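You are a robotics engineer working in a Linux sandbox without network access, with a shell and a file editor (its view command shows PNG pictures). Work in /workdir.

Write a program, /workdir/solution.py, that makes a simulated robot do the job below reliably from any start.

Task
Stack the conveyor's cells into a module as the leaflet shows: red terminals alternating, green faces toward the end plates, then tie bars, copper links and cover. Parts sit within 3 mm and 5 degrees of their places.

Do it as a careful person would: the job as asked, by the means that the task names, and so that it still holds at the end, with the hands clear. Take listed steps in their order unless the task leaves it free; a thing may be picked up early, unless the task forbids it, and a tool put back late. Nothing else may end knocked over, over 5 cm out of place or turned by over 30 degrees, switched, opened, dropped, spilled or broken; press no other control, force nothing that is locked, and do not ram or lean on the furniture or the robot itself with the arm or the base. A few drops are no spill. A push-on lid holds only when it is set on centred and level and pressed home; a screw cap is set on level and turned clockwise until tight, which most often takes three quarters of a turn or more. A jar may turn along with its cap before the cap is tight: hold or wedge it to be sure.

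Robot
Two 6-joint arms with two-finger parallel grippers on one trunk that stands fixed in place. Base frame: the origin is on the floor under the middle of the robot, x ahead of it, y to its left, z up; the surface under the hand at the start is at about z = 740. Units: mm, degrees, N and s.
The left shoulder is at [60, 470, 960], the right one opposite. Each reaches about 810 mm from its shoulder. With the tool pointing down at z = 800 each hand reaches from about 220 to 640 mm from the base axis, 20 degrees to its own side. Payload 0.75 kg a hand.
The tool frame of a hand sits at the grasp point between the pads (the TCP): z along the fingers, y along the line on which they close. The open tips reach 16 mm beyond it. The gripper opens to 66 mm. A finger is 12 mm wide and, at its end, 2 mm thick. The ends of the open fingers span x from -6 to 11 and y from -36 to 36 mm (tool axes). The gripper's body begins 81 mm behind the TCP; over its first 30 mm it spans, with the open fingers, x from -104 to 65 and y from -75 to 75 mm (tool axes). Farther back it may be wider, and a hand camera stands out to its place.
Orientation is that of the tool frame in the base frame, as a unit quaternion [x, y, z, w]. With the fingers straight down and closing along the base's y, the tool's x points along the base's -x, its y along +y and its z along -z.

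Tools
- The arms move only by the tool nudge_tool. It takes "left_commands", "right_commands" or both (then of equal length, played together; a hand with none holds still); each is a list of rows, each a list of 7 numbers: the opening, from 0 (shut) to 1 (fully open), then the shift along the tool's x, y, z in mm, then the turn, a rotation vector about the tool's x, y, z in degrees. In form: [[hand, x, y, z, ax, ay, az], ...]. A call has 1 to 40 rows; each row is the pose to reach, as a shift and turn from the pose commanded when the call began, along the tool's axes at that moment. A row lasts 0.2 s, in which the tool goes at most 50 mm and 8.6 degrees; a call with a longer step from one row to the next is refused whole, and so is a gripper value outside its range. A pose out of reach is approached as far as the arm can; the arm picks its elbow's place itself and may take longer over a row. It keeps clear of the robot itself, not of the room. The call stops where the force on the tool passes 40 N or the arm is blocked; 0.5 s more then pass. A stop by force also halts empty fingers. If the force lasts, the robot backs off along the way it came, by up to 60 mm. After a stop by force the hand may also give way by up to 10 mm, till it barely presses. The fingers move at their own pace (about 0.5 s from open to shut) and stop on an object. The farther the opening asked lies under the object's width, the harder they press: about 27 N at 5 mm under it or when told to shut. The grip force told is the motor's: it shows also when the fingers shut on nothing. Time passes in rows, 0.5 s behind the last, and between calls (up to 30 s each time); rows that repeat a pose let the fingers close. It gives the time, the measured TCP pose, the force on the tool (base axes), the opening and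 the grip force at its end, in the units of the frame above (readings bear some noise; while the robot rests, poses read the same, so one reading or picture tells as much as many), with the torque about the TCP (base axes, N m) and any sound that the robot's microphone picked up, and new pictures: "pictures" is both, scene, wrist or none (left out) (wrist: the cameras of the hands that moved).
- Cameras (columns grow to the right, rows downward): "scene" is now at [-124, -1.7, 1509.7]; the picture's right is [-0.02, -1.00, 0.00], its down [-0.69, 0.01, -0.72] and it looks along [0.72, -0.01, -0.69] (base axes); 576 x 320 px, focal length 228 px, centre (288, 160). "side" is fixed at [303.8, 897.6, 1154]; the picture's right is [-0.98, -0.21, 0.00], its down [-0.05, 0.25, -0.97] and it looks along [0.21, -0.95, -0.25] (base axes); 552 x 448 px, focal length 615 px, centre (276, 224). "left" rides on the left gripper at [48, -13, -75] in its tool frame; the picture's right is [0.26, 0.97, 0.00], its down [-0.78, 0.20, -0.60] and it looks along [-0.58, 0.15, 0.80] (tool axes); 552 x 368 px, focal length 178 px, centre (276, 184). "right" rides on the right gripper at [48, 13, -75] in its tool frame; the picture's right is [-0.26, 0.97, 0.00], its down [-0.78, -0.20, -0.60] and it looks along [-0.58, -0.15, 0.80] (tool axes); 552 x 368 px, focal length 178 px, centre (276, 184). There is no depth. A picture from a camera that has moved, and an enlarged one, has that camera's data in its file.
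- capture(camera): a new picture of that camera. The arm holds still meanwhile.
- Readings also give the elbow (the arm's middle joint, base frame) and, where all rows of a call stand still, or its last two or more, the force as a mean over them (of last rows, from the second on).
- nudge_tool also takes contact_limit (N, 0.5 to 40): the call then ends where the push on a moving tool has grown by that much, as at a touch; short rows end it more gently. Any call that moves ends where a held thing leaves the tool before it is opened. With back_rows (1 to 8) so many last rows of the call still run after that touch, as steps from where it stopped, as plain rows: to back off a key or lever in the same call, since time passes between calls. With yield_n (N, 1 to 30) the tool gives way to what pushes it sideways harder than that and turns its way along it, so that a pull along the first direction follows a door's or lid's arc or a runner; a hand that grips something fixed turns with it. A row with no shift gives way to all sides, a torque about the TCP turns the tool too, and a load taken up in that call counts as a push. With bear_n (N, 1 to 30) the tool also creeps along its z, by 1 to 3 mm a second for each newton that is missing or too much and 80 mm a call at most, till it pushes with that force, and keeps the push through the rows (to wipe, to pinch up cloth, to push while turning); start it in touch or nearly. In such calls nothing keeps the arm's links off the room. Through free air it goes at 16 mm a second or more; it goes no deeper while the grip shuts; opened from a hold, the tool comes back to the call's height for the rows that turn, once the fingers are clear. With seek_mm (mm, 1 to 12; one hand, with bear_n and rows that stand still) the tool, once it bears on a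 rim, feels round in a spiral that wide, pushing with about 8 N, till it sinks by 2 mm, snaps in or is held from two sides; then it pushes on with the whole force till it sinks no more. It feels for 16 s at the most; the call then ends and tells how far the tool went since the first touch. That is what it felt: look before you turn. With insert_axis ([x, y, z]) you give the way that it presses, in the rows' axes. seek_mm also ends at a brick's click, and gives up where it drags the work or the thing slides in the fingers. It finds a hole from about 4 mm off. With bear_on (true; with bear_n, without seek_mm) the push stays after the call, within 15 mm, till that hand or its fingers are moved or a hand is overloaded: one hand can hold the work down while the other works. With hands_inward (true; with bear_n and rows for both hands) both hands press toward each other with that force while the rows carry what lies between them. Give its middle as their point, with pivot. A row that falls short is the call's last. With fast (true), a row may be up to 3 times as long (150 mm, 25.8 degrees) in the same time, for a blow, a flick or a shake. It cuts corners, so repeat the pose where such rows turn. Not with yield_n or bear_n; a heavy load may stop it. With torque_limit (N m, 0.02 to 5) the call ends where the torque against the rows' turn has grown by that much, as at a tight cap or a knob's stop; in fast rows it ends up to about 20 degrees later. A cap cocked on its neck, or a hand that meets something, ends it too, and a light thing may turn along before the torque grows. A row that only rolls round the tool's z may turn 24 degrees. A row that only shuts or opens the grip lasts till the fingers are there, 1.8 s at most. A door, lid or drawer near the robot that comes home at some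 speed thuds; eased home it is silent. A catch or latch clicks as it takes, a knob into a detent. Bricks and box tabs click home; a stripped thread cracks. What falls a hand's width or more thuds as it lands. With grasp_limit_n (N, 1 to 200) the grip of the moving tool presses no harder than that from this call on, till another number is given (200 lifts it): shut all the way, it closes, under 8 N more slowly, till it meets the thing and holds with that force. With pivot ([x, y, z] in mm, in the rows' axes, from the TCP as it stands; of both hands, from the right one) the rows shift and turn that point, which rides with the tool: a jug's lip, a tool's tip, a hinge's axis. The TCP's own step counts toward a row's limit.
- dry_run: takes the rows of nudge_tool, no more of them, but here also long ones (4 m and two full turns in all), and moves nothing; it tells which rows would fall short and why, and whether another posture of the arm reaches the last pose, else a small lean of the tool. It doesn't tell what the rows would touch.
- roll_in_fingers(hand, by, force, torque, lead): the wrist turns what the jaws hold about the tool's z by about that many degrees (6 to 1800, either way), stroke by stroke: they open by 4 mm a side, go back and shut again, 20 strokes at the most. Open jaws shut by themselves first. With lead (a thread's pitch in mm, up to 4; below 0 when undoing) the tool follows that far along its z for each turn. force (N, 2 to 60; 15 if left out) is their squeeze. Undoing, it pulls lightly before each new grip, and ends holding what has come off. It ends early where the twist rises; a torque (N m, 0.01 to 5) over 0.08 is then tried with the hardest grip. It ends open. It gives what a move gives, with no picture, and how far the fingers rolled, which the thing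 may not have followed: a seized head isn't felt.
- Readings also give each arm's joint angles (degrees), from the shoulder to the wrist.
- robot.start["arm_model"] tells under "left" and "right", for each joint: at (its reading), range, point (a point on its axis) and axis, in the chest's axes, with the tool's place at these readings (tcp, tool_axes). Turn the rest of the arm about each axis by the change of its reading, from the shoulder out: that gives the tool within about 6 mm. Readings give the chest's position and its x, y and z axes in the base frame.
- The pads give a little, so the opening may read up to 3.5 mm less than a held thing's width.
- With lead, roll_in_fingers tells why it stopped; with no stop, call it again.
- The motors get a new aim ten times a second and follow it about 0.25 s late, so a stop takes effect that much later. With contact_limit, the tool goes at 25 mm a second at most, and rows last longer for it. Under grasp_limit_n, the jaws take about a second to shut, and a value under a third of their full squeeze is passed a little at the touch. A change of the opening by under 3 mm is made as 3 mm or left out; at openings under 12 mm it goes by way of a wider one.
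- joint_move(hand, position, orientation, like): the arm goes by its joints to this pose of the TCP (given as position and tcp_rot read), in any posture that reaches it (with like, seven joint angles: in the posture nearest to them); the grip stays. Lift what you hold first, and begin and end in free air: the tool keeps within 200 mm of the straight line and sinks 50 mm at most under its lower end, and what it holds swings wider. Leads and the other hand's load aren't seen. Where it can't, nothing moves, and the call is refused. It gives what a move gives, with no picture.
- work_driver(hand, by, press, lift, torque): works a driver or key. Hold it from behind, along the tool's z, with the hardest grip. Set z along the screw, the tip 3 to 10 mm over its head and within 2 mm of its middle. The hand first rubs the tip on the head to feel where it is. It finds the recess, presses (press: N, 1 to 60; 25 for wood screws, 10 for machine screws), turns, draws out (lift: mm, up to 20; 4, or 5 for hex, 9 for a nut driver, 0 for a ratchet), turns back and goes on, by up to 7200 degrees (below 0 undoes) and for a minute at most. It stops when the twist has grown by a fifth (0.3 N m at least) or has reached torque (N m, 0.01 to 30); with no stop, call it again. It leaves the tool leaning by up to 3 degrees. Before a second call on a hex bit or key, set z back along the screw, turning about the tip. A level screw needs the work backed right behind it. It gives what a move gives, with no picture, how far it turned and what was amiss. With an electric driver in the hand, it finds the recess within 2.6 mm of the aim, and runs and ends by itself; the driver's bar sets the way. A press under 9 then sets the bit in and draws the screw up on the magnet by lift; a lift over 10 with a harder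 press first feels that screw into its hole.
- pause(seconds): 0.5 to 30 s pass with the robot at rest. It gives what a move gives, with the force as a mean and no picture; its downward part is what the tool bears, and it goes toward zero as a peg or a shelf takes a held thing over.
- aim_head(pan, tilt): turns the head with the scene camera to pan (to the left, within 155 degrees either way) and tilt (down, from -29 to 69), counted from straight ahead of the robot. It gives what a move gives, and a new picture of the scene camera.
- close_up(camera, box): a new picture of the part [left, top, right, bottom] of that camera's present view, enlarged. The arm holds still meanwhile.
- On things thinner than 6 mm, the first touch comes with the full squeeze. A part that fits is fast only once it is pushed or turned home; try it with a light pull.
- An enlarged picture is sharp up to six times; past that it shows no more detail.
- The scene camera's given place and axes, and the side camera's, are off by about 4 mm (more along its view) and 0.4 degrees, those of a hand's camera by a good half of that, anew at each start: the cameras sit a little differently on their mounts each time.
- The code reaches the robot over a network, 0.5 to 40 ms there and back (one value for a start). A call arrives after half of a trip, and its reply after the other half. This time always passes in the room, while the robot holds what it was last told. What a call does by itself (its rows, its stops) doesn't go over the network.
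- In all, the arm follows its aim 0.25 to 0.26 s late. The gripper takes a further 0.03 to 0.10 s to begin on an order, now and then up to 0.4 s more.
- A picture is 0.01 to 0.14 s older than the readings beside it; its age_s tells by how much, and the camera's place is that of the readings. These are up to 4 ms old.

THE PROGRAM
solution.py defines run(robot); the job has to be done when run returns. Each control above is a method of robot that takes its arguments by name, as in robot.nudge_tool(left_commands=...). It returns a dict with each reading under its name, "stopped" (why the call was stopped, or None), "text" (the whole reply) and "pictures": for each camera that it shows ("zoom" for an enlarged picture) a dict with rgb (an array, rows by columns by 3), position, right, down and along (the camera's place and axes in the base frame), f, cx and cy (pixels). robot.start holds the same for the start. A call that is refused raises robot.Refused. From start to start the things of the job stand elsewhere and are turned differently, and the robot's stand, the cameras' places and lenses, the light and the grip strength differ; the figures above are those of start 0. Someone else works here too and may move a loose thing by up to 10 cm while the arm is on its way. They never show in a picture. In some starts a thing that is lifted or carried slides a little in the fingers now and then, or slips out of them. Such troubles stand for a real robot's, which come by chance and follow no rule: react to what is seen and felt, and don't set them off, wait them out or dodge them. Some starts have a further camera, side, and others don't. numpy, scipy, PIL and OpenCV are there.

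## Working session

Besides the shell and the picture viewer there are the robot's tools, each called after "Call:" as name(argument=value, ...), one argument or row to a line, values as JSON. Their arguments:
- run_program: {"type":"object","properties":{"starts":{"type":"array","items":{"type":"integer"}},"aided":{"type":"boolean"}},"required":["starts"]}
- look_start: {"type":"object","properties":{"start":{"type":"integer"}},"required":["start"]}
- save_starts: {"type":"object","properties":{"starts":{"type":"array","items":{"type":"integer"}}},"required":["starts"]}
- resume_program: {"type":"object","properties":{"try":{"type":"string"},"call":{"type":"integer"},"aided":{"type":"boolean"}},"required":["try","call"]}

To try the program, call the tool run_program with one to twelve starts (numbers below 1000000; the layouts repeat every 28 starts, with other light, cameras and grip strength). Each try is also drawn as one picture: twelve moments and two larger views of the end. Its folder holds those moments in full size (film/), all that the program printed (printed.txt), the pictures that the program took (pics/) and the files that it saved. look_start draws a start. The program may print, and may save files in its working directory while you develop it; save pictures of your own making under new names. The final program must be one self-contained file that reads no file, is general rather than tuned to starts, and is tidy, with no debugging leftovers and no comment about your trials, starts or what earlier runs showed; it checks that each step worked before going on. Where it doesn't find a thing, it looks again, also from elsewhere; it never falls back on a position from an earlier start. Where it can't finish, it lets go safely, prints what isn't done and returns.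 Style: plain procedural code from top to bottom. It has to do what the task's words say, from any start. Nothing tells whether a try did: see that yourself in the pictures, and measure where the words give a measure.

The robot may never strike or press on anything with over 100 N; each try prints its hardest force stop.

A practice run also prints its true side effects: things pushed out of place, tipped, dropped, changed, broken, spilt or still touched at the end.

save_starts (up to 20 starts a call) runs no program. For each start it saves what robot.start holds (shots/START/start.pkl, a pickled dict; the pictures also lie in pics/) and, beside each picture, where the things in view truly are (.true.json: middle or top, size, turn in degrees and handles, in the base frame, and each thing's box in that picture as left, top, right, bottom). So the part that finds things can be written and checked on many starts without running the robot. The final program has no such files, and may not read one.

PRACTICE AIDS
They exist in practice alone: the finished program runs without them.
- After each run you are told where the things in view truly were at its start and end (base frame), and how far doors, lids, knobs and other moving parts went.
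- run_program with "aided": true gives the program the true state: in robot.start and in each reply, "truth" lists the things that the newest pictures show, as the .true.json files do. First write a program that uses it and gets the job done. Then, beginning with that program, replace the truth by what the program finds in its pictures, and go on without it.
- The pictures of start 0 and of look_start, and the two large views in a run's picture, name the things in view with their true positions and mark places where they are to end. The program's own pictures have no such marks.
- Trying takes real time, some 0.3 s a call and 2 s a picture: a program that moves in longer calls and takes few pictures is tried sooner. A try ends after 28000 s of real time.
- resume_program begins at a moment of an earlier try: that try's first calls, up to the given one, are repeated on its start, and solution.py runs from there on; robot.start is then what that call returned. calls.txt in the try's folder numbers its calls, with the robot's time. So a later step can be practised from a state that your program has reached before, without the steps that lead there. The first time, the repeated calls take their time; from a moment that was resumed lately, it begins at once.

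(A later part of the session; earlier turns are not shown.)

```bash
cd /workdir && ls && cat mk && wc -l *.py && nproc && free -g
```

```text
a.py
a1.py
a10.py
a11.py
a12.py
a12b.py
a13.py
a14.py
a15.py
a16.py
a17.py
a18.py
a19.py
a2.py
a3.py
a4.py
a5.py
a6.py
a7.py
a8.py
a9.py
arm.py
ba0.py
ba1.py
bak5
bak7
build.py
cal1.py
cal2.py
dev.py
dry.py
exp_a.py
exp_b.py
exp_c.py
exp_d.py
exp_e.py
fake.py
find.py
g2.py
g_base.py
g_cell.py
g_parts.py
hand.py
harness.py
job.py
kin.py
lint.py
mk
models.py
mont.py
move.py
offline.py
pics
plan.py
plot.py
runs
see.py
shots
sim.py
sim_plan.py
sm.sh
solution.py
start0
sub.py
t1.py
t2.py
tmp
top.py
util.py
vis.py
#!/bin/sh
python3 build.py "$@" vis.py models.py arm.py see.py move.py plan.py hand.py find.py job.py
     2 a.py
    10 a1.py
    15 a10.py
    16 a11.py
    16 a12.py
     8 a12b.py
    11 a13.py
    16 a14.py
    16 a15.py
    26 a16.py
    17 a17.py
    13 a18.py
    11 a19.py
    32 a2.py
    16 a3.py
    21 a4.py
    14 a5.py
    10 a6.py
    35 a7.py
    35 a8.py
    12 a9.py
    54 arm.py
    39 ba0.py
    74 ba1.py
    13 build.py
    33 cal1.py
    39 cal2.py
    61 dev.py
    34 dry.py
    19 exp_a.py
    59 exp_b.py
    22 exp_c.py
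     5 exp_d.py
    25 exp_e.py
    27 fake.py
   121 find.py
    21 g2.py
    30 g_base.py
    40 g_cell.py
    67 g_parts.py
   243 hand.py
    56 harness.py
   168 job.py
    21 kin.py
    16 lint.py
   108 models.py
    13 mont.py
   245 move.py
    21 offline.py
   221 plan.py
    17 plot.py
    90 see.py
    85 sim.py
    34 sim_plan.py
   322 solution.py
     5 sub.py
    24 t1.py
     9 t2.py
    13 top.py
    28 util.py
   244 vis.py
  3118 total
2
               total        used        free      shared  buff/cache   available
Mem:               3           0           3           0           0           3
Swap:              0           0           0
```

```bash
cd /workdir && cat job.py
```

```text
from find import *

def tilted(home, angle):
    """A cell leaning away from its neighbour on its far edge, which leaves room for the finger between them."""
    edge = home[:3, 3] + 13.25 * Y
    return pose(edge - 0.4 * Y, turn(-angle * X)) @ pose(-edge) @ home

def slots(job):
    """The module's places in the leaflet's order. A part is let go at one of the `seats` and comes to rest at one of the `homes`."""
    def slot(kind, place, yaw, entry, tolerance, centring, aside=0, holders=(), half=0, green=False):
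        homes = [pose(place, turn(angle * Z)) for angle in ([yaw] if kind is CELL else [yaw, yaw + 180])]
        seats = [tilted(homes[0], angle) for angle in (8.5, 11)] if kind is CELL else homes
        return SimpleNamespace(kind=kind, homes=job.base.pose @ homes, seats=job.base.pose @ seats, entry=entry, tolerance=tolerance, centring=centring,
                               aside=aside, green=green, holders=holders, points=apply(job.base.pose @ homes[0], [(-half, 0, 15), (half, 0, 15)]))
    plates = [slot(PLATE, (0, side * PLATE_Y, FLOOR), 0, 39.4, (1, 0.4, 1.2, 0.6, 0.6, 0.3), (0.6, 1.5, 1.5, 1.5, 1, 1), 12 * side) for side in (-1, 1)]
    cells = [slot(CELL, (0, (k - 3.5) * PITCH, FLOOR), 0 if k % 2 else 180, 13.2, (0.4, 1.5, 1.2, 1, 0.5, 0.6), (1, 0.45, 1.5, 1, 1, 0.5), 14, green=k in (0, 7))
             for k in range(8)]
    bars = [slot(BAR, (x, 0, FLOOR + DECK), 90, 16, (0.4, 0.4, 1.2, 0.4, 1, 0.25), (0.6, 0.6, 1.5, 0.6, 1.5, 0.4), holders=(0, 9), half=PLATE_Y) for x in (26, -26)]
    links = [slot(LINK, (-56 if k % 2 else 56, (k - 3) * PITCH, FLOOR + 95.3), 90, 8.5, (0.5, 0.5, 1.2, 2, 2, 1.5), (0.55, 0.55, 1.5, 2, 2, 1.5),
                  holders=(k + 1, k + 2), half=PITCH / 2) for k in (6, 4, 2, 0, 5, 3, 1)]
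    cover = slot(COVER, (0, 0, FLOOR + DECK), 90, 9.5, (0.4, 0.4, 1.2, 0.4, 0.6, 0.25), (0.6, 0.6, 1.5, 0.6, 1, 0.4), holders=(0, 9), half=PLATE_Y)
    return [plates[0], *cells, plates[1], *bars, *links, cover]

def finished(job):
    """The cells and plates that are still to come, in their places."""
    return [part(slot.kind, slot.homes[0]) for slot in job.slots[len(job.stack):10]]

def obstacle(boxes, T):
    return part(SimpleNamespace(body=np.array(boxes)), T)

def carry(job, thing, leg, slot):
    """Carries out a planned leg. A part that comes to its seat joins the stack if it is then seen to be in its place."""
    arm = leg.arm
    print('PLAN', desc(job, thing, leg), thing.kind.name, thing.pose[:3, 3])  #dbg
    make_room(job, arm)
    take(job, arm, thing, leg.grasp)
    if not leg.last:
        return set_down(job, arm, leg.goal)
    insert(job, arm, slot, leg.goal)
    if not inspect(job, arm, [thing] + (job.stack[:-4:-1] if len(job.stack) < 10 else slot.mates)):
        lose(job, thing)
        raise Mishap(f'the {thing.kind.name} is not seen in its place')
    miss, thing.moved = difference(thing.pose, thing.home), True
    need(np.hypot(*miss[:2]) < 2.6 and abs(miss[5]) < 4 or thing.kind is CELL or len(thing.failures) > 1, f'the {thing.kind.name} is off its place')
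    thing.fixed = True
    job.stack.append(thing)

def put_aside(job, arm):
    """Empties a hand: on a free spot, else where its thing was taken from, else right below."""
    if arm.held and not slipped(arm):
        leg = plan(job, arm.held, next(slot.seats for slot in job.slots[len(job.stack):] if slot.kind is arm.held.kind), job.things, [job.base])
        if leg.cost < np.inf:
            attempt(set_down, job, arm, leg.goal)
    if arm.held and not slipped(arm):
        attempt(set_down, job, arm, arm.source)
    if arm.held:
        attempt(give_up, job, arm)

def transfer(job, thing, leg, slot=None):
    """Tries a leg. After a mishap it empties the hand and looks for what is lost."""
    if not attempt(carry, job, thing, leg, slot):
        print('FAILED')  #dbg
        thing.failures.append((leg.arm.name, leg.grasp.index))
        put_aside(job, leg.arm)
    leg.arm.offset = pose()
    if not job.searched:
        search(job)

def clear_way(job, leg, thing):
    """Moves a link out of the place where a leg ends. Tells whether there was one."""
    room = obstacle(thing.kind.body + [[-22], [22]], leg.goal)
    for link in loose(job, LINK):
        if headroom(relief(job, [room])[0], link.pose[None], LINK.edges[:, :3])[0] < -20:
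            shift = plan(job, link, job.slots[-2].seats, job.things, [room] + finished(job))
            if shift.cost < np.inf:
                transfer(job, link, shift)
                return True
    return False

def prepare(job):
    """Brings forward the parts that the stack of cells would shut off, and keeps the table before it free."""
    front = obstacle([((-300, -100, 0), (100, 200, 5))], job.base.pose)
    for slot in job.slots[9], job.slots[10], job.slots[12], job.slots[-1]:
        stack = finished(job)[:8 if slot.kind is PLATE else 9]
        for thing in loose(job, slot.kind):
            for _ in range(4):
                waiting = plan(job, thing, slot.seats, apart_from(job.things, *loose(job, CELL)) + stack).cost
                leg = plan(job, thing, slot.seats, job.things, stack + [front]) if waiting > 9 and not job.lost else None
                print('  prepare', thing.kind.name, round(waiting, 1), leg and round(leg.cost, 1))  #dbg
                if leg is None or leg.cost > waiting - 1 or leg.cost == np.inf:
                    break
                transfer(job, thing, leg)

def choose(job, slot):
    """The loose parts that suit a slot, with their first legs, as far as needed to find an easy one. Parts under way come first."""
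    front, choices = job.base.pose[:2, 3] - (150, 0), []
    for thing in sorted(loose(job, slot.kind), key=lambda thing: (not thing.moved, np.linalg.norm(thing.pose[:2, 3] - front))):
        if thing.green == slot.green and not (choices and choices[-1][1].cost < 12):
            choices.append((thing, plan(job, thing, slot.seats, job.things)))
    return choices

def fill(job, slot):
    """Brings the part that is easiest to fetch to a slot, trying anew after mishaps. Tells whether it is seated."""
    slot.mates, count = [job.stack[k] for k in slot.holders], len(job.stack)
    for _ in range(14):
        if not job.searched or not any(thing.green == slot.green for thing in loose(job, slot.kind)):
            search(job)
        choices = choose(job, slot)
        if not choices or slot.kind is CELL and job.greens < 2:
            return False
        thing, leg = min(choices, key=lambda choice: choice[1].cost)
        if leg.cost > 12 and slot.kind is not LINK:
            easier = plan(job, thing, slot.seats, apart_from(job.things, *loose(job, LINK)))
            if easier.cost < leg.cost - 2 and clear_way(job, easier, thing):
                continue
        if leg.cost == np.inf:
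            print('NO PLAN', thing.kind.name, thing.pose[:3, 3])  #dbg
            return False
        transfer(job, thing, leg, slot)
        if len(job.stack) > count:
            return True
    return False

def get_ready(job):
    """Clears the view, finds the parts and measures the arms against them."""
    for arm in job.arms:
        jump(job, arm, arm.q - (0, 10, -4, 0, 0, 0))
        arm.parked = jump(job, arm, reading_for(arm, park_pose(arm)))
        attempt(park, job, arm)
    need(any(survey(job, pan, tilt) for pan, tilt in ((-14, 48), (10, 44), (-38, 44))), 'the fixture and the cells are not seen')
    cells, job.slots = loose(job, CELL), slots(job)
    job.searched = not job.lost and job.greens == 2
    mark(job, 'seen')  #dbg
    if LAST < 0: return  #dbg
    marks = [(cells, pose(np.mean([cell.pose[:3, 3] for cell in cells], 0))), ([job.base], job.base.pose)]
    for arm, order in zip(job.arms, (marks, marks[::-1])):
        need(any(calibrate(job, arm, *mark) for mark in order), f'the {arm.name} camera does not show enough')

def build(job):
    """Fills the slots in their order."""
    for slot in job.slots[len(job.stack):]:
        if len(job.stack) >= LAST: return  #dbg
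        mark(job, 's%d' % len(job.stack))  #dbg
        if len(job.stack) == 1:
            prepare(job)
            mark(job, 'p')  #dbg
        need(fill(job, slot), f'no {slot.kind.name} could be put in its place')

def run(robot):
    arms = [new_arm(hand, as_picture(robot.start['pictures'][hand])) for hand in SIDE]
    job = SimpleNamespace(robot=robot, arms=arms, things=[], furniture=[(pose(), np.array([ROBOT_DECK]))], stack=[])
    mark(job, 'start')  #dbg
    note(job, robot.start)
    if not attempt(get_ready, job):
        print('Not done: nothing was stacked.')
        return
    go_on(job)  #dbg
def go_on(job):  #dbg
    if not attempt(build, job):
        print('Not done, as these parts are missing:', ', '.join(slot.kind.name for slot in job.slots[len(job.stack):]))
    for arm in job.arms:
        put_aside(job, arm)
        attempt(park, job, arm)
LAST = 20  #dbg
def desc(job,thing,leg):  #dbg
    qa=reading_for(leg.arm,thing.pose@leg.grasp.reach); qb=reading_for(leg.arm,leg.goal@leg.grasp.hold); w=thing.kind.weight  #dbg
    lean=np.degrees(np.arccos(-leg.grasp.hold[2,2])); ask=np.linalg.norm(rotvec((inv(leg.grasp.hold)@leg.grasp.reach)[:3,:3]))  #dbg
    return '%s c%.0f L%.0f%s%s q%.0f%s>%.0f%s%s'%(leg.arm.name[0],leg.cost,lean,'x' if not leg.grasp.seats else '','a%.0f'%ask if ask>1 else '',qa[1],'H'*int(too_heavy(qa,w+.5)),qb[1],'H'*int(too_heavy(qb,w+.5)),('t%.0f/%.0f'%(np.degrees(np.arccos(leg.goal[2,2])),qb[2]) if thing.kind is CELL else '') if leg.last else '(%.0f,%.0f,%.0f)'%tuple(leg.goal[:3,3]-job.base.pose[:3,3]))  #dbg
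```

```bash
cd /workdir && cat plan.py arm.py
```

```text
from move import *
CORNER, GRID, MARGINS = np.array([0, -1100]), (1000, 1900), (1, 6, 18)

def grasps(width, room, low, across=0, leans=45, rolls=(0,), yaws=(0,), shift=0, seats=True):
    """For each hold on a part, with the fingertips down to `low`, the ways to take it. The tool comes to `reach` in the part's frame;
    if that is askew, the part turns in line with the pads as they shut, which gives `hold`. The first way is the straight one."""
    for flip, lean in product((0, 180), np.arange(-leans, leans + 1, 7.5)):
        R = turn(across * Z) @ turn(lean * Y) @ turn(flip * Z) @ DOWN
        touch = shift * X + Z * (low + 6.4 * abs(R[2, 0]) - 4 * R[2, 2])
        hold = pose(touch - R @ (0, 0, 12), R)
        slant = np.degrees(np.arccos(-(R @ MOUNT['left'][:3, 2])[2]))
        cost = (lean / 30) ** 2 + (slant / 50) ** 4 + abs(shift) / 10
        yield [SimpleNamespace(reach=pose(touch, turn((yaw + across) * Z) @ turn(roll * X) @ turn(-across * Z)) @ pose(-touch) @ hold, hold=hold, width=width,
                               gap=room + (width + 13 * np.sin(np.radians(abs(yaw)))) / np.cos(np.radians(yaw)), seats=seats,
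                               yaw=abs(yaw), cost=cost + (roll / 5) ** 2 + (yaw / (5 if across else 8)) ** 2) for roll, yaw in product(rolls, yaws)]

def equip(kind, weight, ease, *sets):
    """Gives a kind its weight in N, how far the fingers open to leave it in its seat, its holds, and those ways to take it
    on which the open fingers do not meet it."""
    kind.weight, kind.ease, kind.holds, kind.grasps = weight, ease, [], []
    for index, ways in enumerate(ways for group in sets for ways in group):
        kind.holds.append(ways[0])
        for way in ways:
            way.index, points = index, apply(way.reach, finger_points(way.gap))[:, None]
            if way is ways[0] or not ((points > kind.body[:, 0] - 0.5) & (points < kind.body[:, 1] + 0.5)).all(2).any():
                kind.grasps.append(way)

ROLLS, YAWS = (0, -5, 5, -10, 10), (0, -10, 10, -20, 20, -30, 30, -40, 40, -50, 50)
equip(CELL, 7.3, 4.5, grasps(26.5, 18, 76, leans=60, rolls=ROLLS, yaws=YAWS[:5]))
equip(PLATE, 4.7, 10, grasps(8, 20, 100, leans=60, yaws=YAWS[:7]), grasps(22, 11.5, 109, 90, 75, yaws=YAWS[:7], seats=False))
equip(BAR, 1, 9, grasps(16, 12, 3.5, yaws=YAWS[:5]))
equip(LINK, 0.1, 9, grasps(20, 12, 1.2, yaws=YAWS[:3]), grasps(10, 12, 2.4, 90, 30, seats=False))
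equip(COVER, 1.5, 14, grasps(18.4, 20, 27, rolls=ROLLS, yaws=YAWS[:7]),
      *(grasps(18.4, 14, 27, leans=52.5, rolls=ROLLS[:1] + ROLLS[3:], yaws=YAWS, shift=shift, seats=False) for shift in (-28, 28)))

def relief(job, things):
    """Height maps of the things and the furniture, one for each of MARGINS by which they are widened."""
    blocks = [(T, box) for T, boxes in [(thing.pose, thing.kind.body) for thing in things] + job.furniture for box in boxes]
    blocks = [apply(T, list(product(*box.T))) for T, box in blocks]
    height = np.full(GRID, TABLE, np.float32)
    for corners in sorted(blocks, key=lambda corners: corners[:, 2].max()):
        cv2.fillConvexPoly(height, cv2.convexHull(np.rint(corners[:, :2] - CORNER)[:, ::-1].astype(np.int32)), corners[:, 2].max())
    return [cv2.dilate(height, np.ones((2 * margin + 1,) * 2)) for margin in MARGINS]

def headroom(height, poses, points):
    """For each pose, how far the points in its frame stay above a height map."""
    room = np.zeros(len(poses))
    for k in range(0, len(poses), 500):
        x, y, z = (poses[k:k + 500, :3] @ np.c_[points, np.ones(len(points))].T).transpose(1, 0, 2)
        room[k:k + 500] = (z - height[np.clip(x - CORNER[0] + 0.5, 0, GRID[0] - 1).astype(int), np.clip(y - CORNER[1] + 0.5, 0, GRID[1] - 1).astype(int)]).min(1)
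    return room

def backed(T, distance):
    """Tool poses drawn back, midway between straight up and along the fingers."""
    return pose(distance * unit(Z - T[..., :3, 2])) @ T

def trouble(arm, poses, gaps, ground):
    """How awkward tool poses are for want of reach and room; infinite where they are impossible."""
    worst = np.maximum(strain(reading_for(arm, poses)), strain(reading_for(arm, lifted(poses, 25))))
    cost = np.where(worst < 0, (np.clip(worst + 14, 0, 14) / 11) ** 2, np.inf)
    for gap in set(gaps):
        fingers = finger_points(gap)
        for points, margin, needed, price in (HAND_POINTS, 1, 5, np.inf), (HAND_POINTS, 2, 15, 1), (fingers, 0, 0.3, np.inf), (fingers, 1, 0.3, 1):
            index = np.flatnonzero((cost < np.inf) & (gaps == gap))
            room = headroom(ground[margin], poses[index], points)
            if price == np.inf:
                room = np.minimum(room, headroom(ground[margin], backed(poses[index], 35), points))
            cost[index[room < needed]] += price
    return cost

def spots(job, thing, ground):
    """Free places where a thing can be set down for a new grip."""
    lo, hi = job.table
    poses = np.array([job.base.pose @ pose((x, y, 0), turn(yaw * Z)) for x in np.arange(lo[0], hi[0], 20) for y in np.arange(lo[1], hi[1], 30)
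                      for yaw in range(0, 360, 30)])
    ends = thing.kind.edges[:, :2].max(0) + 4
    foot = shell([((*-ends, 0), (*ends, 0))], 16)
    local = (inv(job.base.pose) @ poses)[:, :2] @ np.c_[foot, np.ones(len(foot))].T
    on_table, on_floor = ((local.min(2) > lo) & (local.max(2) < hi)).all(1), (np.abs(local - [[0], [15]]).max(2) < (74, 155)).all(1)
    poses = np.concatenate([poses[on_table], lifted(poses[on_floor], FLOOR)])
    poses = poses[headroom(ground[2], poses, foot) > -1]
    if thing.kind is CELL:
        poses = np.concatenate([poses, job.lanes[headroom(ground[1], job.lanes, foot) > -30]])
    return poses[np.linalg.norm(poses[:, :2, 3] - thing.pose[:2, 3], axis=1) > 30]

def column(arm, q, low, capped):
    """Readings from q straight up, as far as they go. The shoulder angle stays over `low`; if capped, it does not grow."""
    foot, path = arm.grip if arm.held else pose(), [q]
    for T in lifted(tool(arm, q), np.arange(12, 330, 12)):
        q = posture(arm, T, low, q[1] if capped else 90)
        if np.linalg.norm((tool(arm, q) @ foot - T @ foot)[:3, 3]) > 12 + len(path):
            break
        path.append(q)

def crossings(arm, a, b):
    """Ways between two readings: two on which the tool turns about the vertical, and the plain one by the joints."""
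    shares = np.linspace(0, 1, int(np.abs(b - a).max() / 2) + 8)
    plain = a + np.outer(shares, b - a)
    T = chain(arm.name, plain)
    change = T[-1, :3, :3] @ T[0, :3, :3].T
    yaw = np.degrees(np.arctan2(change[1, 0] - change[0, 1], change[0, 0] + change[1, 1]))
    for yaw in (yaw, yaw - np.copysign(360, yaw)):
        R = turn(np.outer(shares, yaw * Z)) @ turn(np.outer(shares, rotvec(turn(-yaw * Z) @ change))) @ T[0, :3, :3]
        path = joints(arm.name, pose(T[:, :3, 3] + 200 * (R - T[:, :3, :3])[:, :, 2], R))
        if np.abs(np.diff(path, axis=0)).max() < 20 and np.abs(path).max() < 171:
            yield np.clip(path, LOWEST - 3, HIGHEST + 3)
    yield plain

def tucks(arm, q):
    """Ways to swing the tool round the wrist till the shoulder can raise the arm again."""
    T = chain(arm.name, q)
    wrist = apply(T, (0, 0, -200))
    for side in (-1, 1):
        path = joints(arm.name, pose(wrist, turn(np.outer(np.arange(0, 150, 3), side * Z))) @ pose(-wrist) @ T)
        path = path[:np.argmin(too_heavy(path, load(arm) + 1)) + 1]
        if len(path) > 1 and strain(path).max() < 2 and np.abs(np.diff(path, axis=0)).max() < 20:
            yield path

def route(arm, start, end, height, weight):
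    """The lowest way up, over a height map and down between two readings: the room that it leaves, and its legs."""
    points = np.vstack([HAND_POINTS, finger_points(arm.gap)[::2]] + ([apply(arm.grip, shell(arm.held.kind.body, 20))] if arm.held else []))
    heavy = too_heavy(np.array([start, end]), weight)
    low, tuck = start[1] if heavy[0] else -90, heavy[0] and end[1] < start[1] - 1
    columns = [column(arm, start, low, heavy.any()), column(arm, end, -90, heavy[1]) if tuck else column(arm, end, low, heavy.any())]
    heights, best = [np.maximum.accumulate(tool(arm, path)[:, 2, 3]) for path in columns], (-np.inf, None)
    for level in np.arange(min(h[0] for h in heights), max(h[-1] for h in heights) + 20, 20):
        up, down = (path[:np.searchsorted(h, level - 1) + 1] for path, h in zip(columns, heights))
        for aside in tucks(arm, up[-1]) if tuck else [up[-1:]]:
            over = next(crossings(arm, aside[-1], down[-1]))
            if over[-1, 1] > over[0, 1] - 1 or not too_heavy(over, weight).any():
                room = headroom(height, tool(arm, np.vstack([aside, over])), points).min()
                if room > best[0] + 1:
                    best = room, [up, aside, over, down[::-1]]
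        if best[0] > 22:
            break
    return best

def rate(arm, places, holds, gaps, ground, weight):
    """For each place and hold: the trouble, the shoulder's angle, and the least angle at which a way from there may end."""
    poses = (places[:, None] @ np.array([hold.hold for hold in holds])).reshape(-1, 4, 4)
    q = reading_for(arm, lifted(poses, 10))
    least = np.where(too_heavy(q, weight), q[:, 1] + 2, -99)
    return np.reshape([trouble(arm, poses, np.tile(gaps, len(places)), ground), q[:, 1], least], (3, len(places), -1))

def cheapest(targets, least):
    """For each hold and each of its least angles, the lowest cost among the rated targets with so large an angle."""
    costs = []
    for (cost, angle, _), bounds in zip(targets.transpose(2, 0, 1), least.T):
        order = np.argsort(-angle)
        costs.append(np.minimum.accumulate(np.r_[np.inf, cost[order]])[np.searchsorted(-angle[order], -bounds)])
    return np.transpose(costs)

def plan(job, thing, seats, things, later=()):
    """The cheapest way of a thing among the things to one of the seats, by up to three stops where it is gripped anew.
    With things that come `later`, it makes a stop before they come.
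    Gives the first leg: the whole cost, the arm, the grasp, where the thing goes, and whether that is its seat."""
    ground = relief(job, apart_from(things, thing))
    coming = relief(job, apart_from(things, thing) + later) if later else ground
    ways, holds, weight, starts = thing.kind.grasps, thing.kind.holds, thing.kind.weight + 0.5, []
    prices, gaps = np.transpose([(hold.cost, hold.gap) for hold in holds])
    for arm in job.arms:
        if arm.held is thing:
            starts = [(arm, arm.grasp, 0, arm.q, inv(arm.grip))]
            break
        reaches = thing.pose @ np.array([way.reach for way in ways])
        costs = trouble(arm, reaches, np.array([way.gap for way in ways]), ground)
        costs += 6 * (headroom(ground[0], reaches @ np.linalg.inv([way.hold for way in ways]), shell(thing.kind.body, 25)) < -35)
        costs += [4 + way.cost + 2 * thing.failures.count((arm.name, way.index)) for way in ways]
        starts += [(arm, way, cost, q, way.hold) for way, cost, q in zip(ways, costs, reading_for(arm, reaches)) if cost < np.inf]

    def first_leg(places, targets, last):
        legs = []
        for arm, way, cost, q, hold in starts:
            total, angle, _ = targets[arm is job.arms[1]][:, :, way.index]
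            total = cost + (total + q[1] / 30 + 14 * (angle < q[1] + 2) if too_heavy(q, weight) else total)
            legs += [(total[k], arm, way, q, hold, places[k]) for k in np.argsort(total)[:12:4] if total[k] < np.inf]
        for cost, arm, way, q, hold, place in sorted(legs, key=lambda leg: leg[0])[:40]:
            laden = SimpleNamespace(**{**vars(arm), 'held': thing, 'grip': inv(hold), 'gap': way.width})
            if route(laden, q, reading_for(arm, lifted(place, 25) @ hold), ground[2], weight)[0] > 8:
                return SimpleNamespace(cost=cost, arm=arm, grasp=way, goal=place, last=last)
        return SimpleNamespace(cost=np.inf)
    seating = [rate(arm, seats, holds, [hold.width + thing.kind.ease for hold in holds], coming, weight) for arm in job.arms]
    for rated in seating:
        rated[0] = 1.5 * rated[0] + np.where([hold.seats for hold in holds], prices, np.inf)
    best = SimpleNamespace(cost=np.inf) if later else first_leg(seats, seating, True)
    if best.cost > 9 and starts and len(stops := spots(job, thing, coming)):
        there, targets = [rate(arm, stops, holds, gaps, coming, weight) for arm in job.arms], seating
        for _ in range(3):
            rest = np.min([(rated[0] + 4 + prices + cheapest(aims, rated[2])).min(1) for rated, aims in zip(there, targets)], 0)
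            onward = [np.stack([rated[0] + rest[:, None], *rated[1:]]) for rated in there]
            targets = [np.concatenate(both, 1) for both in zip(seating, onward)]
        best = min(best, first_leg(stops, onward, False), key=lambda leg: leg.cost)
    return best

def travel(job, arm, T, high=90):
    """Takes the hand and what it holds up, over everything and down to T."""
    if arm.adrift and not arm.held:
        glide(job, arm, lifted(tool(arm), 40))
        jump(job, arm, arm.q)
    low = arm.q[1] if too_heavy(arm.q, load(arm)) and reading_for(arm, T)[1] > arm.q[1] - 4 else -90
    for height in relief(job, apart_from(job.things, arm.held))[:0:-1]:
        room, legs = route(arm, arm.q, posture(arm, T, low, max(low, high)), height, load(arm))
        if room > 0:
            break
    print('  travel', arm.name, round(room, 0), legs and np.array([legs[0][0], legs[2][0], legs[2][-1], legs[3][-1]])[:, [1, 2, 4]].round().tolist(), legs and 'TUCK' * (len(legs[1]) > 1))  #dbg
    need(room > -5, 'there is no free way for the hand')
    follow(job, arm, legs, 200)

def park_pose(arm):
    return pose((200, -740 * SIDE[arm.name], 1080), DOWN)

def park(job, arm):
    if not arm.parked:
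        arm.offset = pose()
        travel(job, arm, park_pose(arm))
        arm.parked = True

def make_room(job, arm):
    """Gets the other arm out of the way."""
    park(job, *apart_from(job.arms, arm))
from vis import *
SIDE = {'left': -1, 'right': 1}
LINKS = np.array([(0, 0, 0), (60, 0, 300), (0, 0, 300), (0, 0, 0), (0, 0, 0), (0, 0, 200)], float)
DOWN = turn(180 * Y)

def shoulder(hand):
    return np.array([60, -470 * SIDE[hand], 960.0])

def chain(hand, q):
    """Tool poses at the joint angles q."""
    T = pose(shoulder(hand))
    for axis, angle, link in zip((SIDE[hand] * Z, Y, Y, SIDE[hand] * Z, Y, SIDE[hand] * Z), np.transpose(q), LINKS):
        T = T @ pose(rotation=turn(np.multiply.outer(angle, axis))) @ pose(link)
    return T

def joints(hand, T):
    """Joint angles for tool poses, with the elbow up."""
    x, y, z = (T[..., :3, 3] - 200 * T[..., :3, 2] - shoulder(hand)).T
    upper, slant = np.hypot(60, 300), np.arctan2(60, 300)
    bend = np.arccos(np.clip((x * x + y * y + z * z - upper ** 2 - 300 ** 2) / (600 * upper), -1, 1))
    swing = np.arctan2(y, x)
    lift = np.arctan2(np.hypot(x, y), z) - np.arctan2(300 * np.sin(bend), upper + 300 * np.cos(bend))
    N = turn(np.multiply.outer(-np.degrees(lift + bend), Y)) @ turn(np.multiply.outer(-np.degrees(swing), Z)) @ T[..., :3, :3]
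    wrist = np.arctan2(N[..., 1, 2], N[..., 0, 2]), np.arccos(np.clip(N[..., 2, 2], -1, 1)), np.arctan2(N[..., 2, 1], -N[..., 2, 0])
    return np.degrees([swing, lift - slant, bend + slant, *wrist]).T * [SIDE[hand], 1, 1, SIDE[hand], 1, SIDE[hand]]

def finger(side, gap):
    """Corners of a finger's cross-sections in the tool frame, from the tip up."""
    return np.array([[(u * width, side * (gap / 2 + y), 16 - up) for u in (-1, 1) for y in (inner, outer)]
                     for up, width, inner, outer in ((0, 6.4, 0, 2.4), (30, 17, 2, 16.5), (52, 25, 4, 24.5), (68, 30, 5, 27), (78, 21, 6, 27))])

@cache
def finger_points(gap):
    """Points on both fingers, densest at the tips."""
    points = []
    for side in (-1, 1):
        corners = finger(side, gap).reshape(5, 12)
        for up in (0, 3, 6, 10, 14, 19, 24, 30, 37, 44, 52, 60, 68, 78):
            a, b, c, d = np.reshape([np.interp(up, (0, 30, 52, 68, 78), column) for column in corners.T], (4, 3))
            points += [np.linspace(a, c, 4 + up // 15), np.linspace(b, d, 4 + up // 15), [(a + b) / 2, (c + d) / 2]]
    return np.vstack(points)

def shell(boxes, spacing):
    """Points on the faces of boxes."""
    points = []
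    for lo, hi in np.array(boxes, float):
        grid = np.array(list(product(*(np.linspace(a, b, int((b - a) / spacing) + 2) for a, b in zip(lo, hi)))))
        points.append(grid[((grid == lo) | (grid == hi)).any(1)])
    return np.vstack(points)

HAND_BOXES = np.array([((-22, -75, -100), (22, 75, -72)), ((22, -30, -95), (65, 30, -70)), ((-120, -24, -135), (-45, 24, -89)),
                       ((-45, -35, -170), (35, 35, -100)), ((-45, -45, -245), (45, 45, -170))], float)
HAND_POINTS = shell(HAND_BOXES, 20)
ROBOT_DECK = ((0, -600, 0), (185, 600, 850))
```

```bash
cd /workdir && cat move.py see.py
```

```text
from arm import *
from see import *
PLAY = np.array([0.17, 0.8, 0.5, 0.2, 0.27, 0.2])
SAG = np.array([0, -1.2, -0.25, 0, -0.15, 0])
JITTER = np.array([0.1, 0.13, 0.2, 0.13, 0.2, 0.13])
GIVE = np.array([0, 0.0095, 0.01, 0.02, 0.02, 0])
SUBSETS = np.array(list(product((0, 1), repeat=6)))[1:]
LOWEST, HIGHEST, LEANS = np.array([-167, -80, 34, -167, 14, -167]), np.array([167, 65, 148, 167, 120, 167]), np.arange(-10, 45, 0.2)
MOUNT = {'left': pose((47.7, -12.6, -74.7), turn((-31.14, -23.95, 72.45))), 'right': pose((47.7, 12.6, -74.8), turn((-25.68, -33.35, 100.83)))}
ERRORS = np.r_[1, 0.7, 0.7, 2.5, 2, 2.5, 2.5, 2.5, 2.5, 0.25, 0.25, 0.25, 6, 6, 5]

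class Mishap(Exception):
    """A step has not gone as planned."""

def need(condition, failure):
    if not condition:
        raise Mishap(failure)

def attempt(step, job, *arguments):
    """Runs a step, and tells whether it went through."""
    try:
        step(job, *arguments)
    except (Mishap, job.robot.Refused) as mishap:
        print(f'{step.__name__}: {mishap}')
        return False
    return True

def new_arm(name, picture):
    """`error` holds the offsets of the six joints, of the camera's mount and of the shoulder;
    `offset` is what the last picture of the module added to them."""
    return SimpleNamespace(name=name, error=np.zeros(15), spread=np.diag(ERRORS ** 2), offset=pose(), opening=1.0, aim=None,
                           held=None, grip=None, parked=False, adrift=False, bias=SAG.copy(),
                           lens={'f': picture['f'], 'centre': picture['centre']})

def note(job, reply):
    for arm in job.arms:
        arm.q = joints(arm.name, pose(reply[arm.name + '_position'], Rotation.from_quat(reply[arm.name + '_tcp_rot']).as_matrix()))
        arm.gap = reply[arm.name + '_finger_gap']
        if arm.held:
            arm.held.pose = tool(arm) @ arm.grip
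    job.reply = reply

def tool(arm, q=None, error=None):
    """Where the tool truly is."""
    q, error = arm.q if q is None else q, arm.error if error is None else error
    return arm.offset @ pose(error[12:]) @ chain(arm.name, q + error[:6])

def camera(arm, q=None, error=None):
    error = arm.error if error is None else error
    return tool(arm, q, error) @ moved(MOUNT[arm.name], error[6:12])

def reading_for(arm, T):
    return joints(arm.name, pose(-arm.error[12:]) @ inv(arm.offset) @ T) - arm.error[:6]

def slopes(arm):
    """The tool's step for a degree of each joint."""
    T, *others = tool(arm, arm.q + np.vstack([np.zeros(6), 0.01 * np.eye(6)]))
    return np.array([difference(other, T) / 0.01 for other in others]).T

def strain(q):
    """Below 0 where the joints have room to spare at these readings; else by how many degrees they lack it."""
    return np.maximum(LOWEST - q, q - HIGHEST).max(-1)

def too_heavy(q, weight):
    """Whether the shoulder, which then still holds and lowers the arm, is too weak to raise it at these readings."""
    _, a, b, roll, bend, _ = np.radians(q).T
    elbow = 60 * np.cos(a) + 300 * np.sin(a)
    wrist = elbow + 300 * np.sin(a + b)
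    tip = wrist + 205 * (np.cos(bend) * np.sin(a + b) + np.sin(bend) * np.cos(roll) * np.cos(a + b))
    return (7.85 * elbow + 8.73 * wrist + (2.84 + weight) * tip).T > 11300

def load(arm):
    return arm.held.kind.weight if arm.held else 0

def slipped(arm):
    return arm.held is not None and arm.gap < arm.grasp.width - 5

def adapt(arm, change):
    """Corrects the joints' sag by what a move has shown. More than friction explains means that the commanded pose has drifted."""
    arm.adrift |= (np.abs(arm.bias + change - SAG) > 2 * PLAY).any()
    arm.bias = np.clip(arm.bias + change, SAG - 1.5 * PLAY, SAG + 1.5 * PLAY)

def centres(arm, path):
    """The commands under which the joints rest at the readings of a path, midway in their friction."""
    rise = [chain(arm.name, path + e)[..., 2, 3] - chain(arm.name, path)[..., 2, 3] for e in np.eye(6)]
    return path + arm.bias + load(arm) * GIVE * np.transpose(rise)

def jump(job, arm, q):
    """Goes to the readings q by the joints; this also fixes the pose that the arm is told. Tells whether it went."""
    if arm.adrift:
        arm.bias, arm.adrift = SAG.copy(), False
    T = chain(arm.name, centres(arm, q))
    try:
        note(job, job.robot.joint_move(hand=arm.name, position=T[:3, 3].tolist(), orientation=Rotation.from_matrix(T[:3, :3]).as_quat().tolist(),
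                                       like=np.insert(q, 2, 0).tolist()))
    except job.robot.Refused:
        arm.aim = chain(arm.name, arm.q) if arm.aim is None else arm.aim
        return False
    arm.aim = T
    return True

def send(job, arm, commands):
    """Plays joint commands as rows, adding rows where a step is too long."""
    aims = [arm.aim]
    for T in chain(arm.name, np.array(commands)):
        step = difference(T, aims[-1])
        parts = int(max(np.linalg.norm(step[:3]) / 49, np.linalg.norm(step[3:]) / 8.4)) + 1
        aims += [moved(aims[-1], step * (k + 1) / parts) for k in range(parts)]
    for first in range(1, len(aims), 40):
        steps = [inv(arm.aim) @ T for T in aims[first:first + 40]]
        rows = [np.r_[arm.opening, step[:3, 3], rotvec(step[:3, :3])].tolist() for step in steps]
        note(job, job.robot.nudge_tool(**{arm.name + '_commands': rows}))
        arm.aim = aims[first + len(rows) - 1]
        arm.adrift |= 'out of reach' in job.reply['text']
        if job.reply['stopped']:
            print('STOP', tool(arm)[:3, 3], arm.q, arm.gap)  #dbg
            for each in job.arms:
                each.aim, each.adrift = chain(each.name, each.q), True
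        need(not slipped(arm), 'the part has slipped out of the fingers')
        need(not job.reply['stopped'], job.reply['stopped'])

def posture(arm, T, low, high):
    """Readings for a tool pose, leaned about the foot of what is held as far as the reach and the shoulder's bounds demand."""
    pivot = (T @ arm.grip if arm.held else T)[:3, 3]
    q = reading_for(arm, pose(pivot, turn(np.outer(LEANS, unit(np.cross(pivot - shoulder(arm.name), Z))))) @ pose(-pivot) @ T)
    best = q[(np.maximum(strain(q) - 2, 0) + np.abs(np.clip(q[:, 1], low, high) - q[:, 1]) + 0.2 * np.abs(LEANS)).argmin()]
    best[1] = np.clip(best[1], low, high)
    return np.clip(best, LOWEST - 3, HIGHEST + 3)

def straight(arm, start, T, high=90):
    """Readings along the straight way from those at the start to a pose. The shoulder angle stays under `high` if it can."""
    A, path = tool(arm, start), [start]
    step = difference(T, A)
    for share in np.linspace(0, 1, int(np.linalg.norm(step[:3]) / 12) + 2)[1:]:
        low = path[-1][1] if too_heavy(path[-1], load(arm)) else -90
        path.append(posture(arm, moved(A, share * step), low, max(low, high)))

def paced(arm, path, speed):
    """Readings along a path, one for each row, slow at both ends."""
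    T = chain(arm.name, path)
    turns = np.linalg.norm(rotvec(T[1:, :3, :3] @ T[:-1, :3, :3].transpose(0, 2, 1)), axis=1)
    rows = np.r_[0, np.cumsum(np.maximum(np.linalg.norm(np.diff(T[:, :3, 3], axis=0), axis=1) / (0.2 * speed), turns / 7.5))]
    count = int(rows[-1] + min(rows[-1], 2) + 0.98)
    pace = np.minimum(np.minimum(np.arange(count), np.arange(count)[::-1]) + 1, 3)
    return np.transpose([np.interp(np.cumsum(pace) / max(pace.sum(), 1) * rows[-1], rows, column) for column in path.T])

def follow(job, arm, legs, speed, learn=True):
    """Moves along paths of readings, leading each joint by its sag and friction, and lets the joints come to rest."""
    path, before = np.vstack([paced(arm, leg, speed) for leg in legs] + [legs[-1][-1]]), arm.q
    commands, way, anchor, rest = [], np.zeros(6), arm.q, centres(arm, path)
    for q, centre in zip(path, rest):
        going = np.abs(q - anchor) > 0.12
        way, anchor = np.where(going, np.sign(q - anchor), way), np.where(going, q, anchor)
        commands.append(centre + way * PLAY)
    arm.parked = False
    send(job, arm, commands + [commands[-1], rest[-1]])
    LOG.append(('glide', arm.name, before, path[-1], commands[-1], way, arm.q, arm.held and arm.held.kind.name, arm.bias.copy(), job.reply[arm.name + '_force'], learn))  #dbg
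    if learn:
        adapt(arm, 0.4 * np.clip(path[-1] - arm.q, -1, 1) * (np.abs(path[-1] - before) > 0.6))

def glide(job, arm, *goals, speed=80, learn=True, high=90):
    legs = [[arm.q]]
    for T in goals:
        legs.append(straight(arm, legs[-1][-1], T, high))
    follow(job, arm, legs[1:], speed, learn)

def hunt(job, arm, T, point, tolerance, tries=10):
    """Brings the tool to T in small steps of few joints, till the miss at `point` is within tolerance along each axis.
    A miss in height is counted along the way on which the shoulder alone would lower the point. Gives the miss in mm."""
    stuck, A = np.zeros(6), lever(point - T[:3, 3])
    drop = A @ slopes(arm)[:, 1]
    A[:2] -= np.outer(drop[:2] / drop[2], A[2])
    A /= np.array(tolerance)[:, None]
    for count in range(tries + 1):
        miss, J = A @ difference(T, tool(arm)), A @ slopes(arm)
        if miss @ miss < 1.5 + 0.2 * count or count == tries:
            print('  hunt', count, miss * tolerance)  #dbg
            return np.linalg.norm((miss * tolerance)[:3])
        steps = np.linalg.pinv(J * SUBSETS[:, None]) @ miss * SUBSETS
        steps /= np.maximum(np.abs(steps).max(1, keepdims=True) / 2, 1)
        cost = ((steps @ J.T - miss) ** 2).sum(1) + SUBSETS @ ((J * JITTER) ** 2).sum(0) + 0.1 * (steps ** 2).sum(1)
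        cost[(steps[:, 1] < 0) & too_heavy(arm.q, load(arm)) | (strain(arm.q + steps) > max(4, strain(arm.q)))] = np.inf
        step = steps[cost.argmin()]
        before, rest = arm.q, centres(arm, arm.q + step)
        command = rest + np.sign(step) * (PLAY + stuck * JITTER)
        send(job, arm, [command, command, rest])
        LOG.append(('hunt', arm.name, before, before + step, command, np.sign(step), arm.q, arm.held and arm.held.kind.name, arm.bias.copy(), job.reply[arm.name + '_force'], True))  #dbg
        stuck = np.where(step != 0, (stuck + 0.5) * (np.abs(arm.q - before) < 0.3 * np.abs(step)), stuck)
        adapt(arm, 0.25 * np.clip(before + step - arm.q, -0.6, 0.6))

def set_gap(job, arm, gap):
    arm.opening = gap / 66
    note(job, job.robot.nudge_tool(**{arm.name + '_commands': [[arm.opening, 0, 0, 0, 0, 0, 0]]}))

def close_up(job, name, view, points, margin):
    """An enlarged picture of the part of a camera's view that holds the points."""
    uv = project(view, points)
    lo, hi = np.maximum(uv.min(0) - margin, 0), np.minimum(uv.max(0) + margin, 2 * view['centre'])
    if (hi - lo < 20).any():
        lo, hi = np.zeros(2), 2 * view['centre']
    return as_picture(job.robot.close_up(camera=name, box=np.r_[lo, hi].round().tolist())['pictures']['zoom'])

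def wrist_picture(job, arm, points, margin=20):
    """A picture of the points by the hand's camera, with the fingers masked."""
    eye = camera(arm)
    pic = close_up(job, arm.name, {**arm.lens, 'pose': eye}, points, margin)
    slope = np.array([difference(camera(arm, error=arm.error + 0.1 * e), eye) / 0.1 for e in np.eye(15)]).T
    pic.update(pose=eye, doubt=slope @ arm.spread @ slope.T + spread(1, 0.3))
    mask = np.zeros(pic['rgb'].shape[:2], np.uint8)
    for side in (-1, 1):
        uv = project(pic, apply(tool(arm), finger(side, arm.gap))).clip(-9000, 9000).astype(np.int32)
        for lower, upper in zip(uv, uv[1:]):
            cv2.fillConvexPoly(mask, cv2.convexHull(np.vstack([lower, upper])), 1)
    pic['mask'] = cv2.distanceTransform(1 - mask, cv2.DIST_L2, 3) < 0.025 * pic['f']
    keep(arm.name, pic, q=arm.q, gap=arm.gap, tool=tool(arm), error=arm.error, held=arm.held and (arm.held.kind.name, arm.grip), things=[(t.kind.name, t.pose) for t in job.things])  #dbg
    return pic

def scene_pictures(job, middles, width):
    """Enlarged pictures by the scene camera, each about `width` mm wide at one of the points."""
    pics, (right, down) = [], job.scene['pose'][:3, :2].T
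    for middle in middles:
        pic = close_up(job, 'scene', job.scene, middle + width * np.outer((-1, 1), 0.5 * right + 0.2 * down), 0)
        pic.update(pose=job.scene['pose'], doubt=job.scene['doubt'])
        keep('scene', pic, things=[(t.kind.name, t.pose) for t in job.things])  #dbg
        pics.append(pic)
    return pics

def group(things, origin):
    """Several things as one model about `origin`."""
    edges = np.vstack([placed(thing.kind.edges, inv(origin) @ thing.pose) for thing in things])
    return SimpleNamespace(edges=edges, boxes=np.vstack([np.sort(apply(inv(origin) @ thing.pose, thing.kind.boxes), 1) for thing in things]))

def best_fit(pics, model, guess, cov, others=(), rounds=5):
    """Fits from several starts until two agree on the best pose."""
    results, draws = [], np.random.default_rng(1).normal(size=(rounds, 6)) @ np.linalg.cholesky(cov).T
    for k in range(rounds):
        results.append(fit(pics, model, moved(guess, 0.8 * draws[k] * (k > 0)), cov, others))
        results.sort(key=lambda result: -result[1])
        if k and results[1][1] > max(0.5, results[0][1] - 0.02):
            break
    return results[0]

def outline(thing):
    return apply(thing.pose, thing.kind.edges[::5, :3])
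from models import *

def colour_maps(pic):
    """How well each pixel shows each of COLOURS, with the table taken as white."""
    if 'maps' not in pic:
        some = pic['smooth'][::4, ::4].reshape(-1, 3)
        some = some[(np.ptp(some, axis=1) < 0.3 * some.max(1)) & (some.max(1) > 60)]
        white = np.median(some[some.sum(1) >= np.median(some.sum(1))], 0) if len(some) > 50 else np.full(3, 180.0)
        r, g, b = np.moveaxis(pic['smooth'] / white, 2, 0)
        top = np.maximum.reduce([r, g, b]) + 0.05

        def above(value, level, soft=0.1):
            return np.clip((value - level) / soft + 0.5, 0, 1)
        warm, pale = (g - b) / top, 1 - above((top - 0.05 - np.minimum.reduce([r, g, b])) / top, 0.3)
        pic['maps'] = np.stack([above((r - g) / top, 0.3) * (1 - above(warm, 0.12)),
                                above((r - b) / top, 0.24) * above(warm, 0.06, 0.06) * above((r - g) / top, 0.08),
                                above((g - r) / top, 0.3) * above(b / g.clip(0.1), 0.75) * above(warm, -0.03),
                                1 - above(top, 0.36, 0.12), above(top, 0.33) * (1 - above(top, 0.72, 0.2)) * pale,
                                above(warm, 0.08) * above(r / g.clip(0.1), 0.65)], 2)
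        if 'mask' in pic:
            pic['maps'][pic['mask']] = 0
    return pic['maps']

def colour_at(pics, points, colour):
    """The strength of a colour at points in space, by the picture that shows it best."""
    best = 0
    for pic in pics:
        maps, uv = colour_maps(pic), np.rint(project(pic, points)).astype(int)
        inside = ((uv >= 0) & (uv < maps.shape[1::-1])).all(-1)
        best = np.maximum(best, inside * maps[uv[..., 1] * inside, uv[..., 0] * inside, colour])
    return best

def doubt(pic, T):
    """Covariance of where a thing at T appears, from that of the camera's pose."""
    A = lever(T[:3, 3] - pic['pose'][:3, 3])
    return A @ pic['doubt'] @ A.T

def candidates(pics, kind, level, area, count, others):
    """Upright poses on a level, within an area (lowest and highest corner), at which the kind's marks show best."""
    anchor, seeds = kind.marks[0, :3], []
    for pic in pics:
        rows, columns = np.nonzero(colour_maps(pic)[..., int(kind.marks[0, 3])] > 0.5)
        pixels = np.c_[columns, rows]
        seeds.append(on_level(pic, pixels[rays(pic, pixels)[:, 2] < -0.2], level + anchor[2]))
    seeds = np.vstack(seeds)
    seeds = seeds[((seeds[:, :2] > area[0]) & (seeds[:, :2] < area[1])).all(1)]
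    seeds = seeds[np.unique(np.rint(seeds[:, :2] / 4) @ [1, 1000], return_index=True)[1]]
    seeds = seeds[~hidden(pics[0]['pose'][:3, 3], seeds, [(T, boxes + [[-2], [2]]) for T, boxes in others])]
    found = []
    for yaw in kind.yaws:
        R = turn(yaw * Z)
        score = colour_at(pics, seeds[:, None] + (kind.marks[:, :3] - anchor) @ R.T, kind.marks[:, 3].astype(int)) @ kind.marks[:, 4]
        found.append(np.c_[score, seeds - R @ anchor, np.full(len(seeds), yaw)][score > 0.35])
    found, best = np.vstack(found), []
    while len(found) and len(best) < count:
        top = found[found[:, 0].argmax()]
        best.append((top[0], pose(top[1:4], turn(top[4] * Z))))
        found = found[(np.linalg.norm(found[:, 1:3] - top[1:3], axis=1) > 14) | (np.abs(np.sin(np.radians(found[:, 4] - top[4]))) > 0.4)]
    return best

def part(kind, T, merit=0):
    return SimpleNamespace(kind=kind, pose=T, merit=merit, fixed=False, moved=False, olive=0, green=False, failures=[])

def upright(T, level):
    return pose(np.r_[T[:2, 3], level], turn(np.degrees(np.arctan2(T[1, 0], T[0, 0])) * Z))

def solids(things):
    return [(thing.pose, thing.kind.boxes) for thing in things]

def apart_from(things, *left_out):
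    return [thing for thing in things if not any(thing is other for other in left_out)]

def same(kind, A, B):
    """Whether two poses of a kind overlap too much to be two things."""
    return (np.abs(apply(inv(A), B[:3, 3])[:2]) < np.maximum(kind.edges[:, :2].max(0) * [1.2, 1.5], 14)).all()

def detect(pics, kind, level, area, count, known=()):
    """Up to `count` new things of a kind that the pictures show, the surest first."""
    results, others = [], solids(known)
    for score, guess in candidates(pics, kind, level, area, 2 * count + 4, others):
        if any(thing.kind is kind and same(kind, thing.pose, guess) for thing in known):
            continue
        T, share, _ = fit(pics, kind, guess, doubt(pics[0], guess) + spread((4, 4, 0.5), 0.1, 1.5 * (kind.yaws[1] - kind.yaws[0]) ** 0.7), others)
        if share > kind.share:
            results.append(part(kind, upright(T, level), score * share))
    things = []
    for thing in sorted(results, key=lambda thing: -thing.merit):
        if thing.merit > 0.9 * kind.share and not any(same(kind, other.pose, thing.pose) for other in things):
            things.append(thing)
    return things[:count]
```

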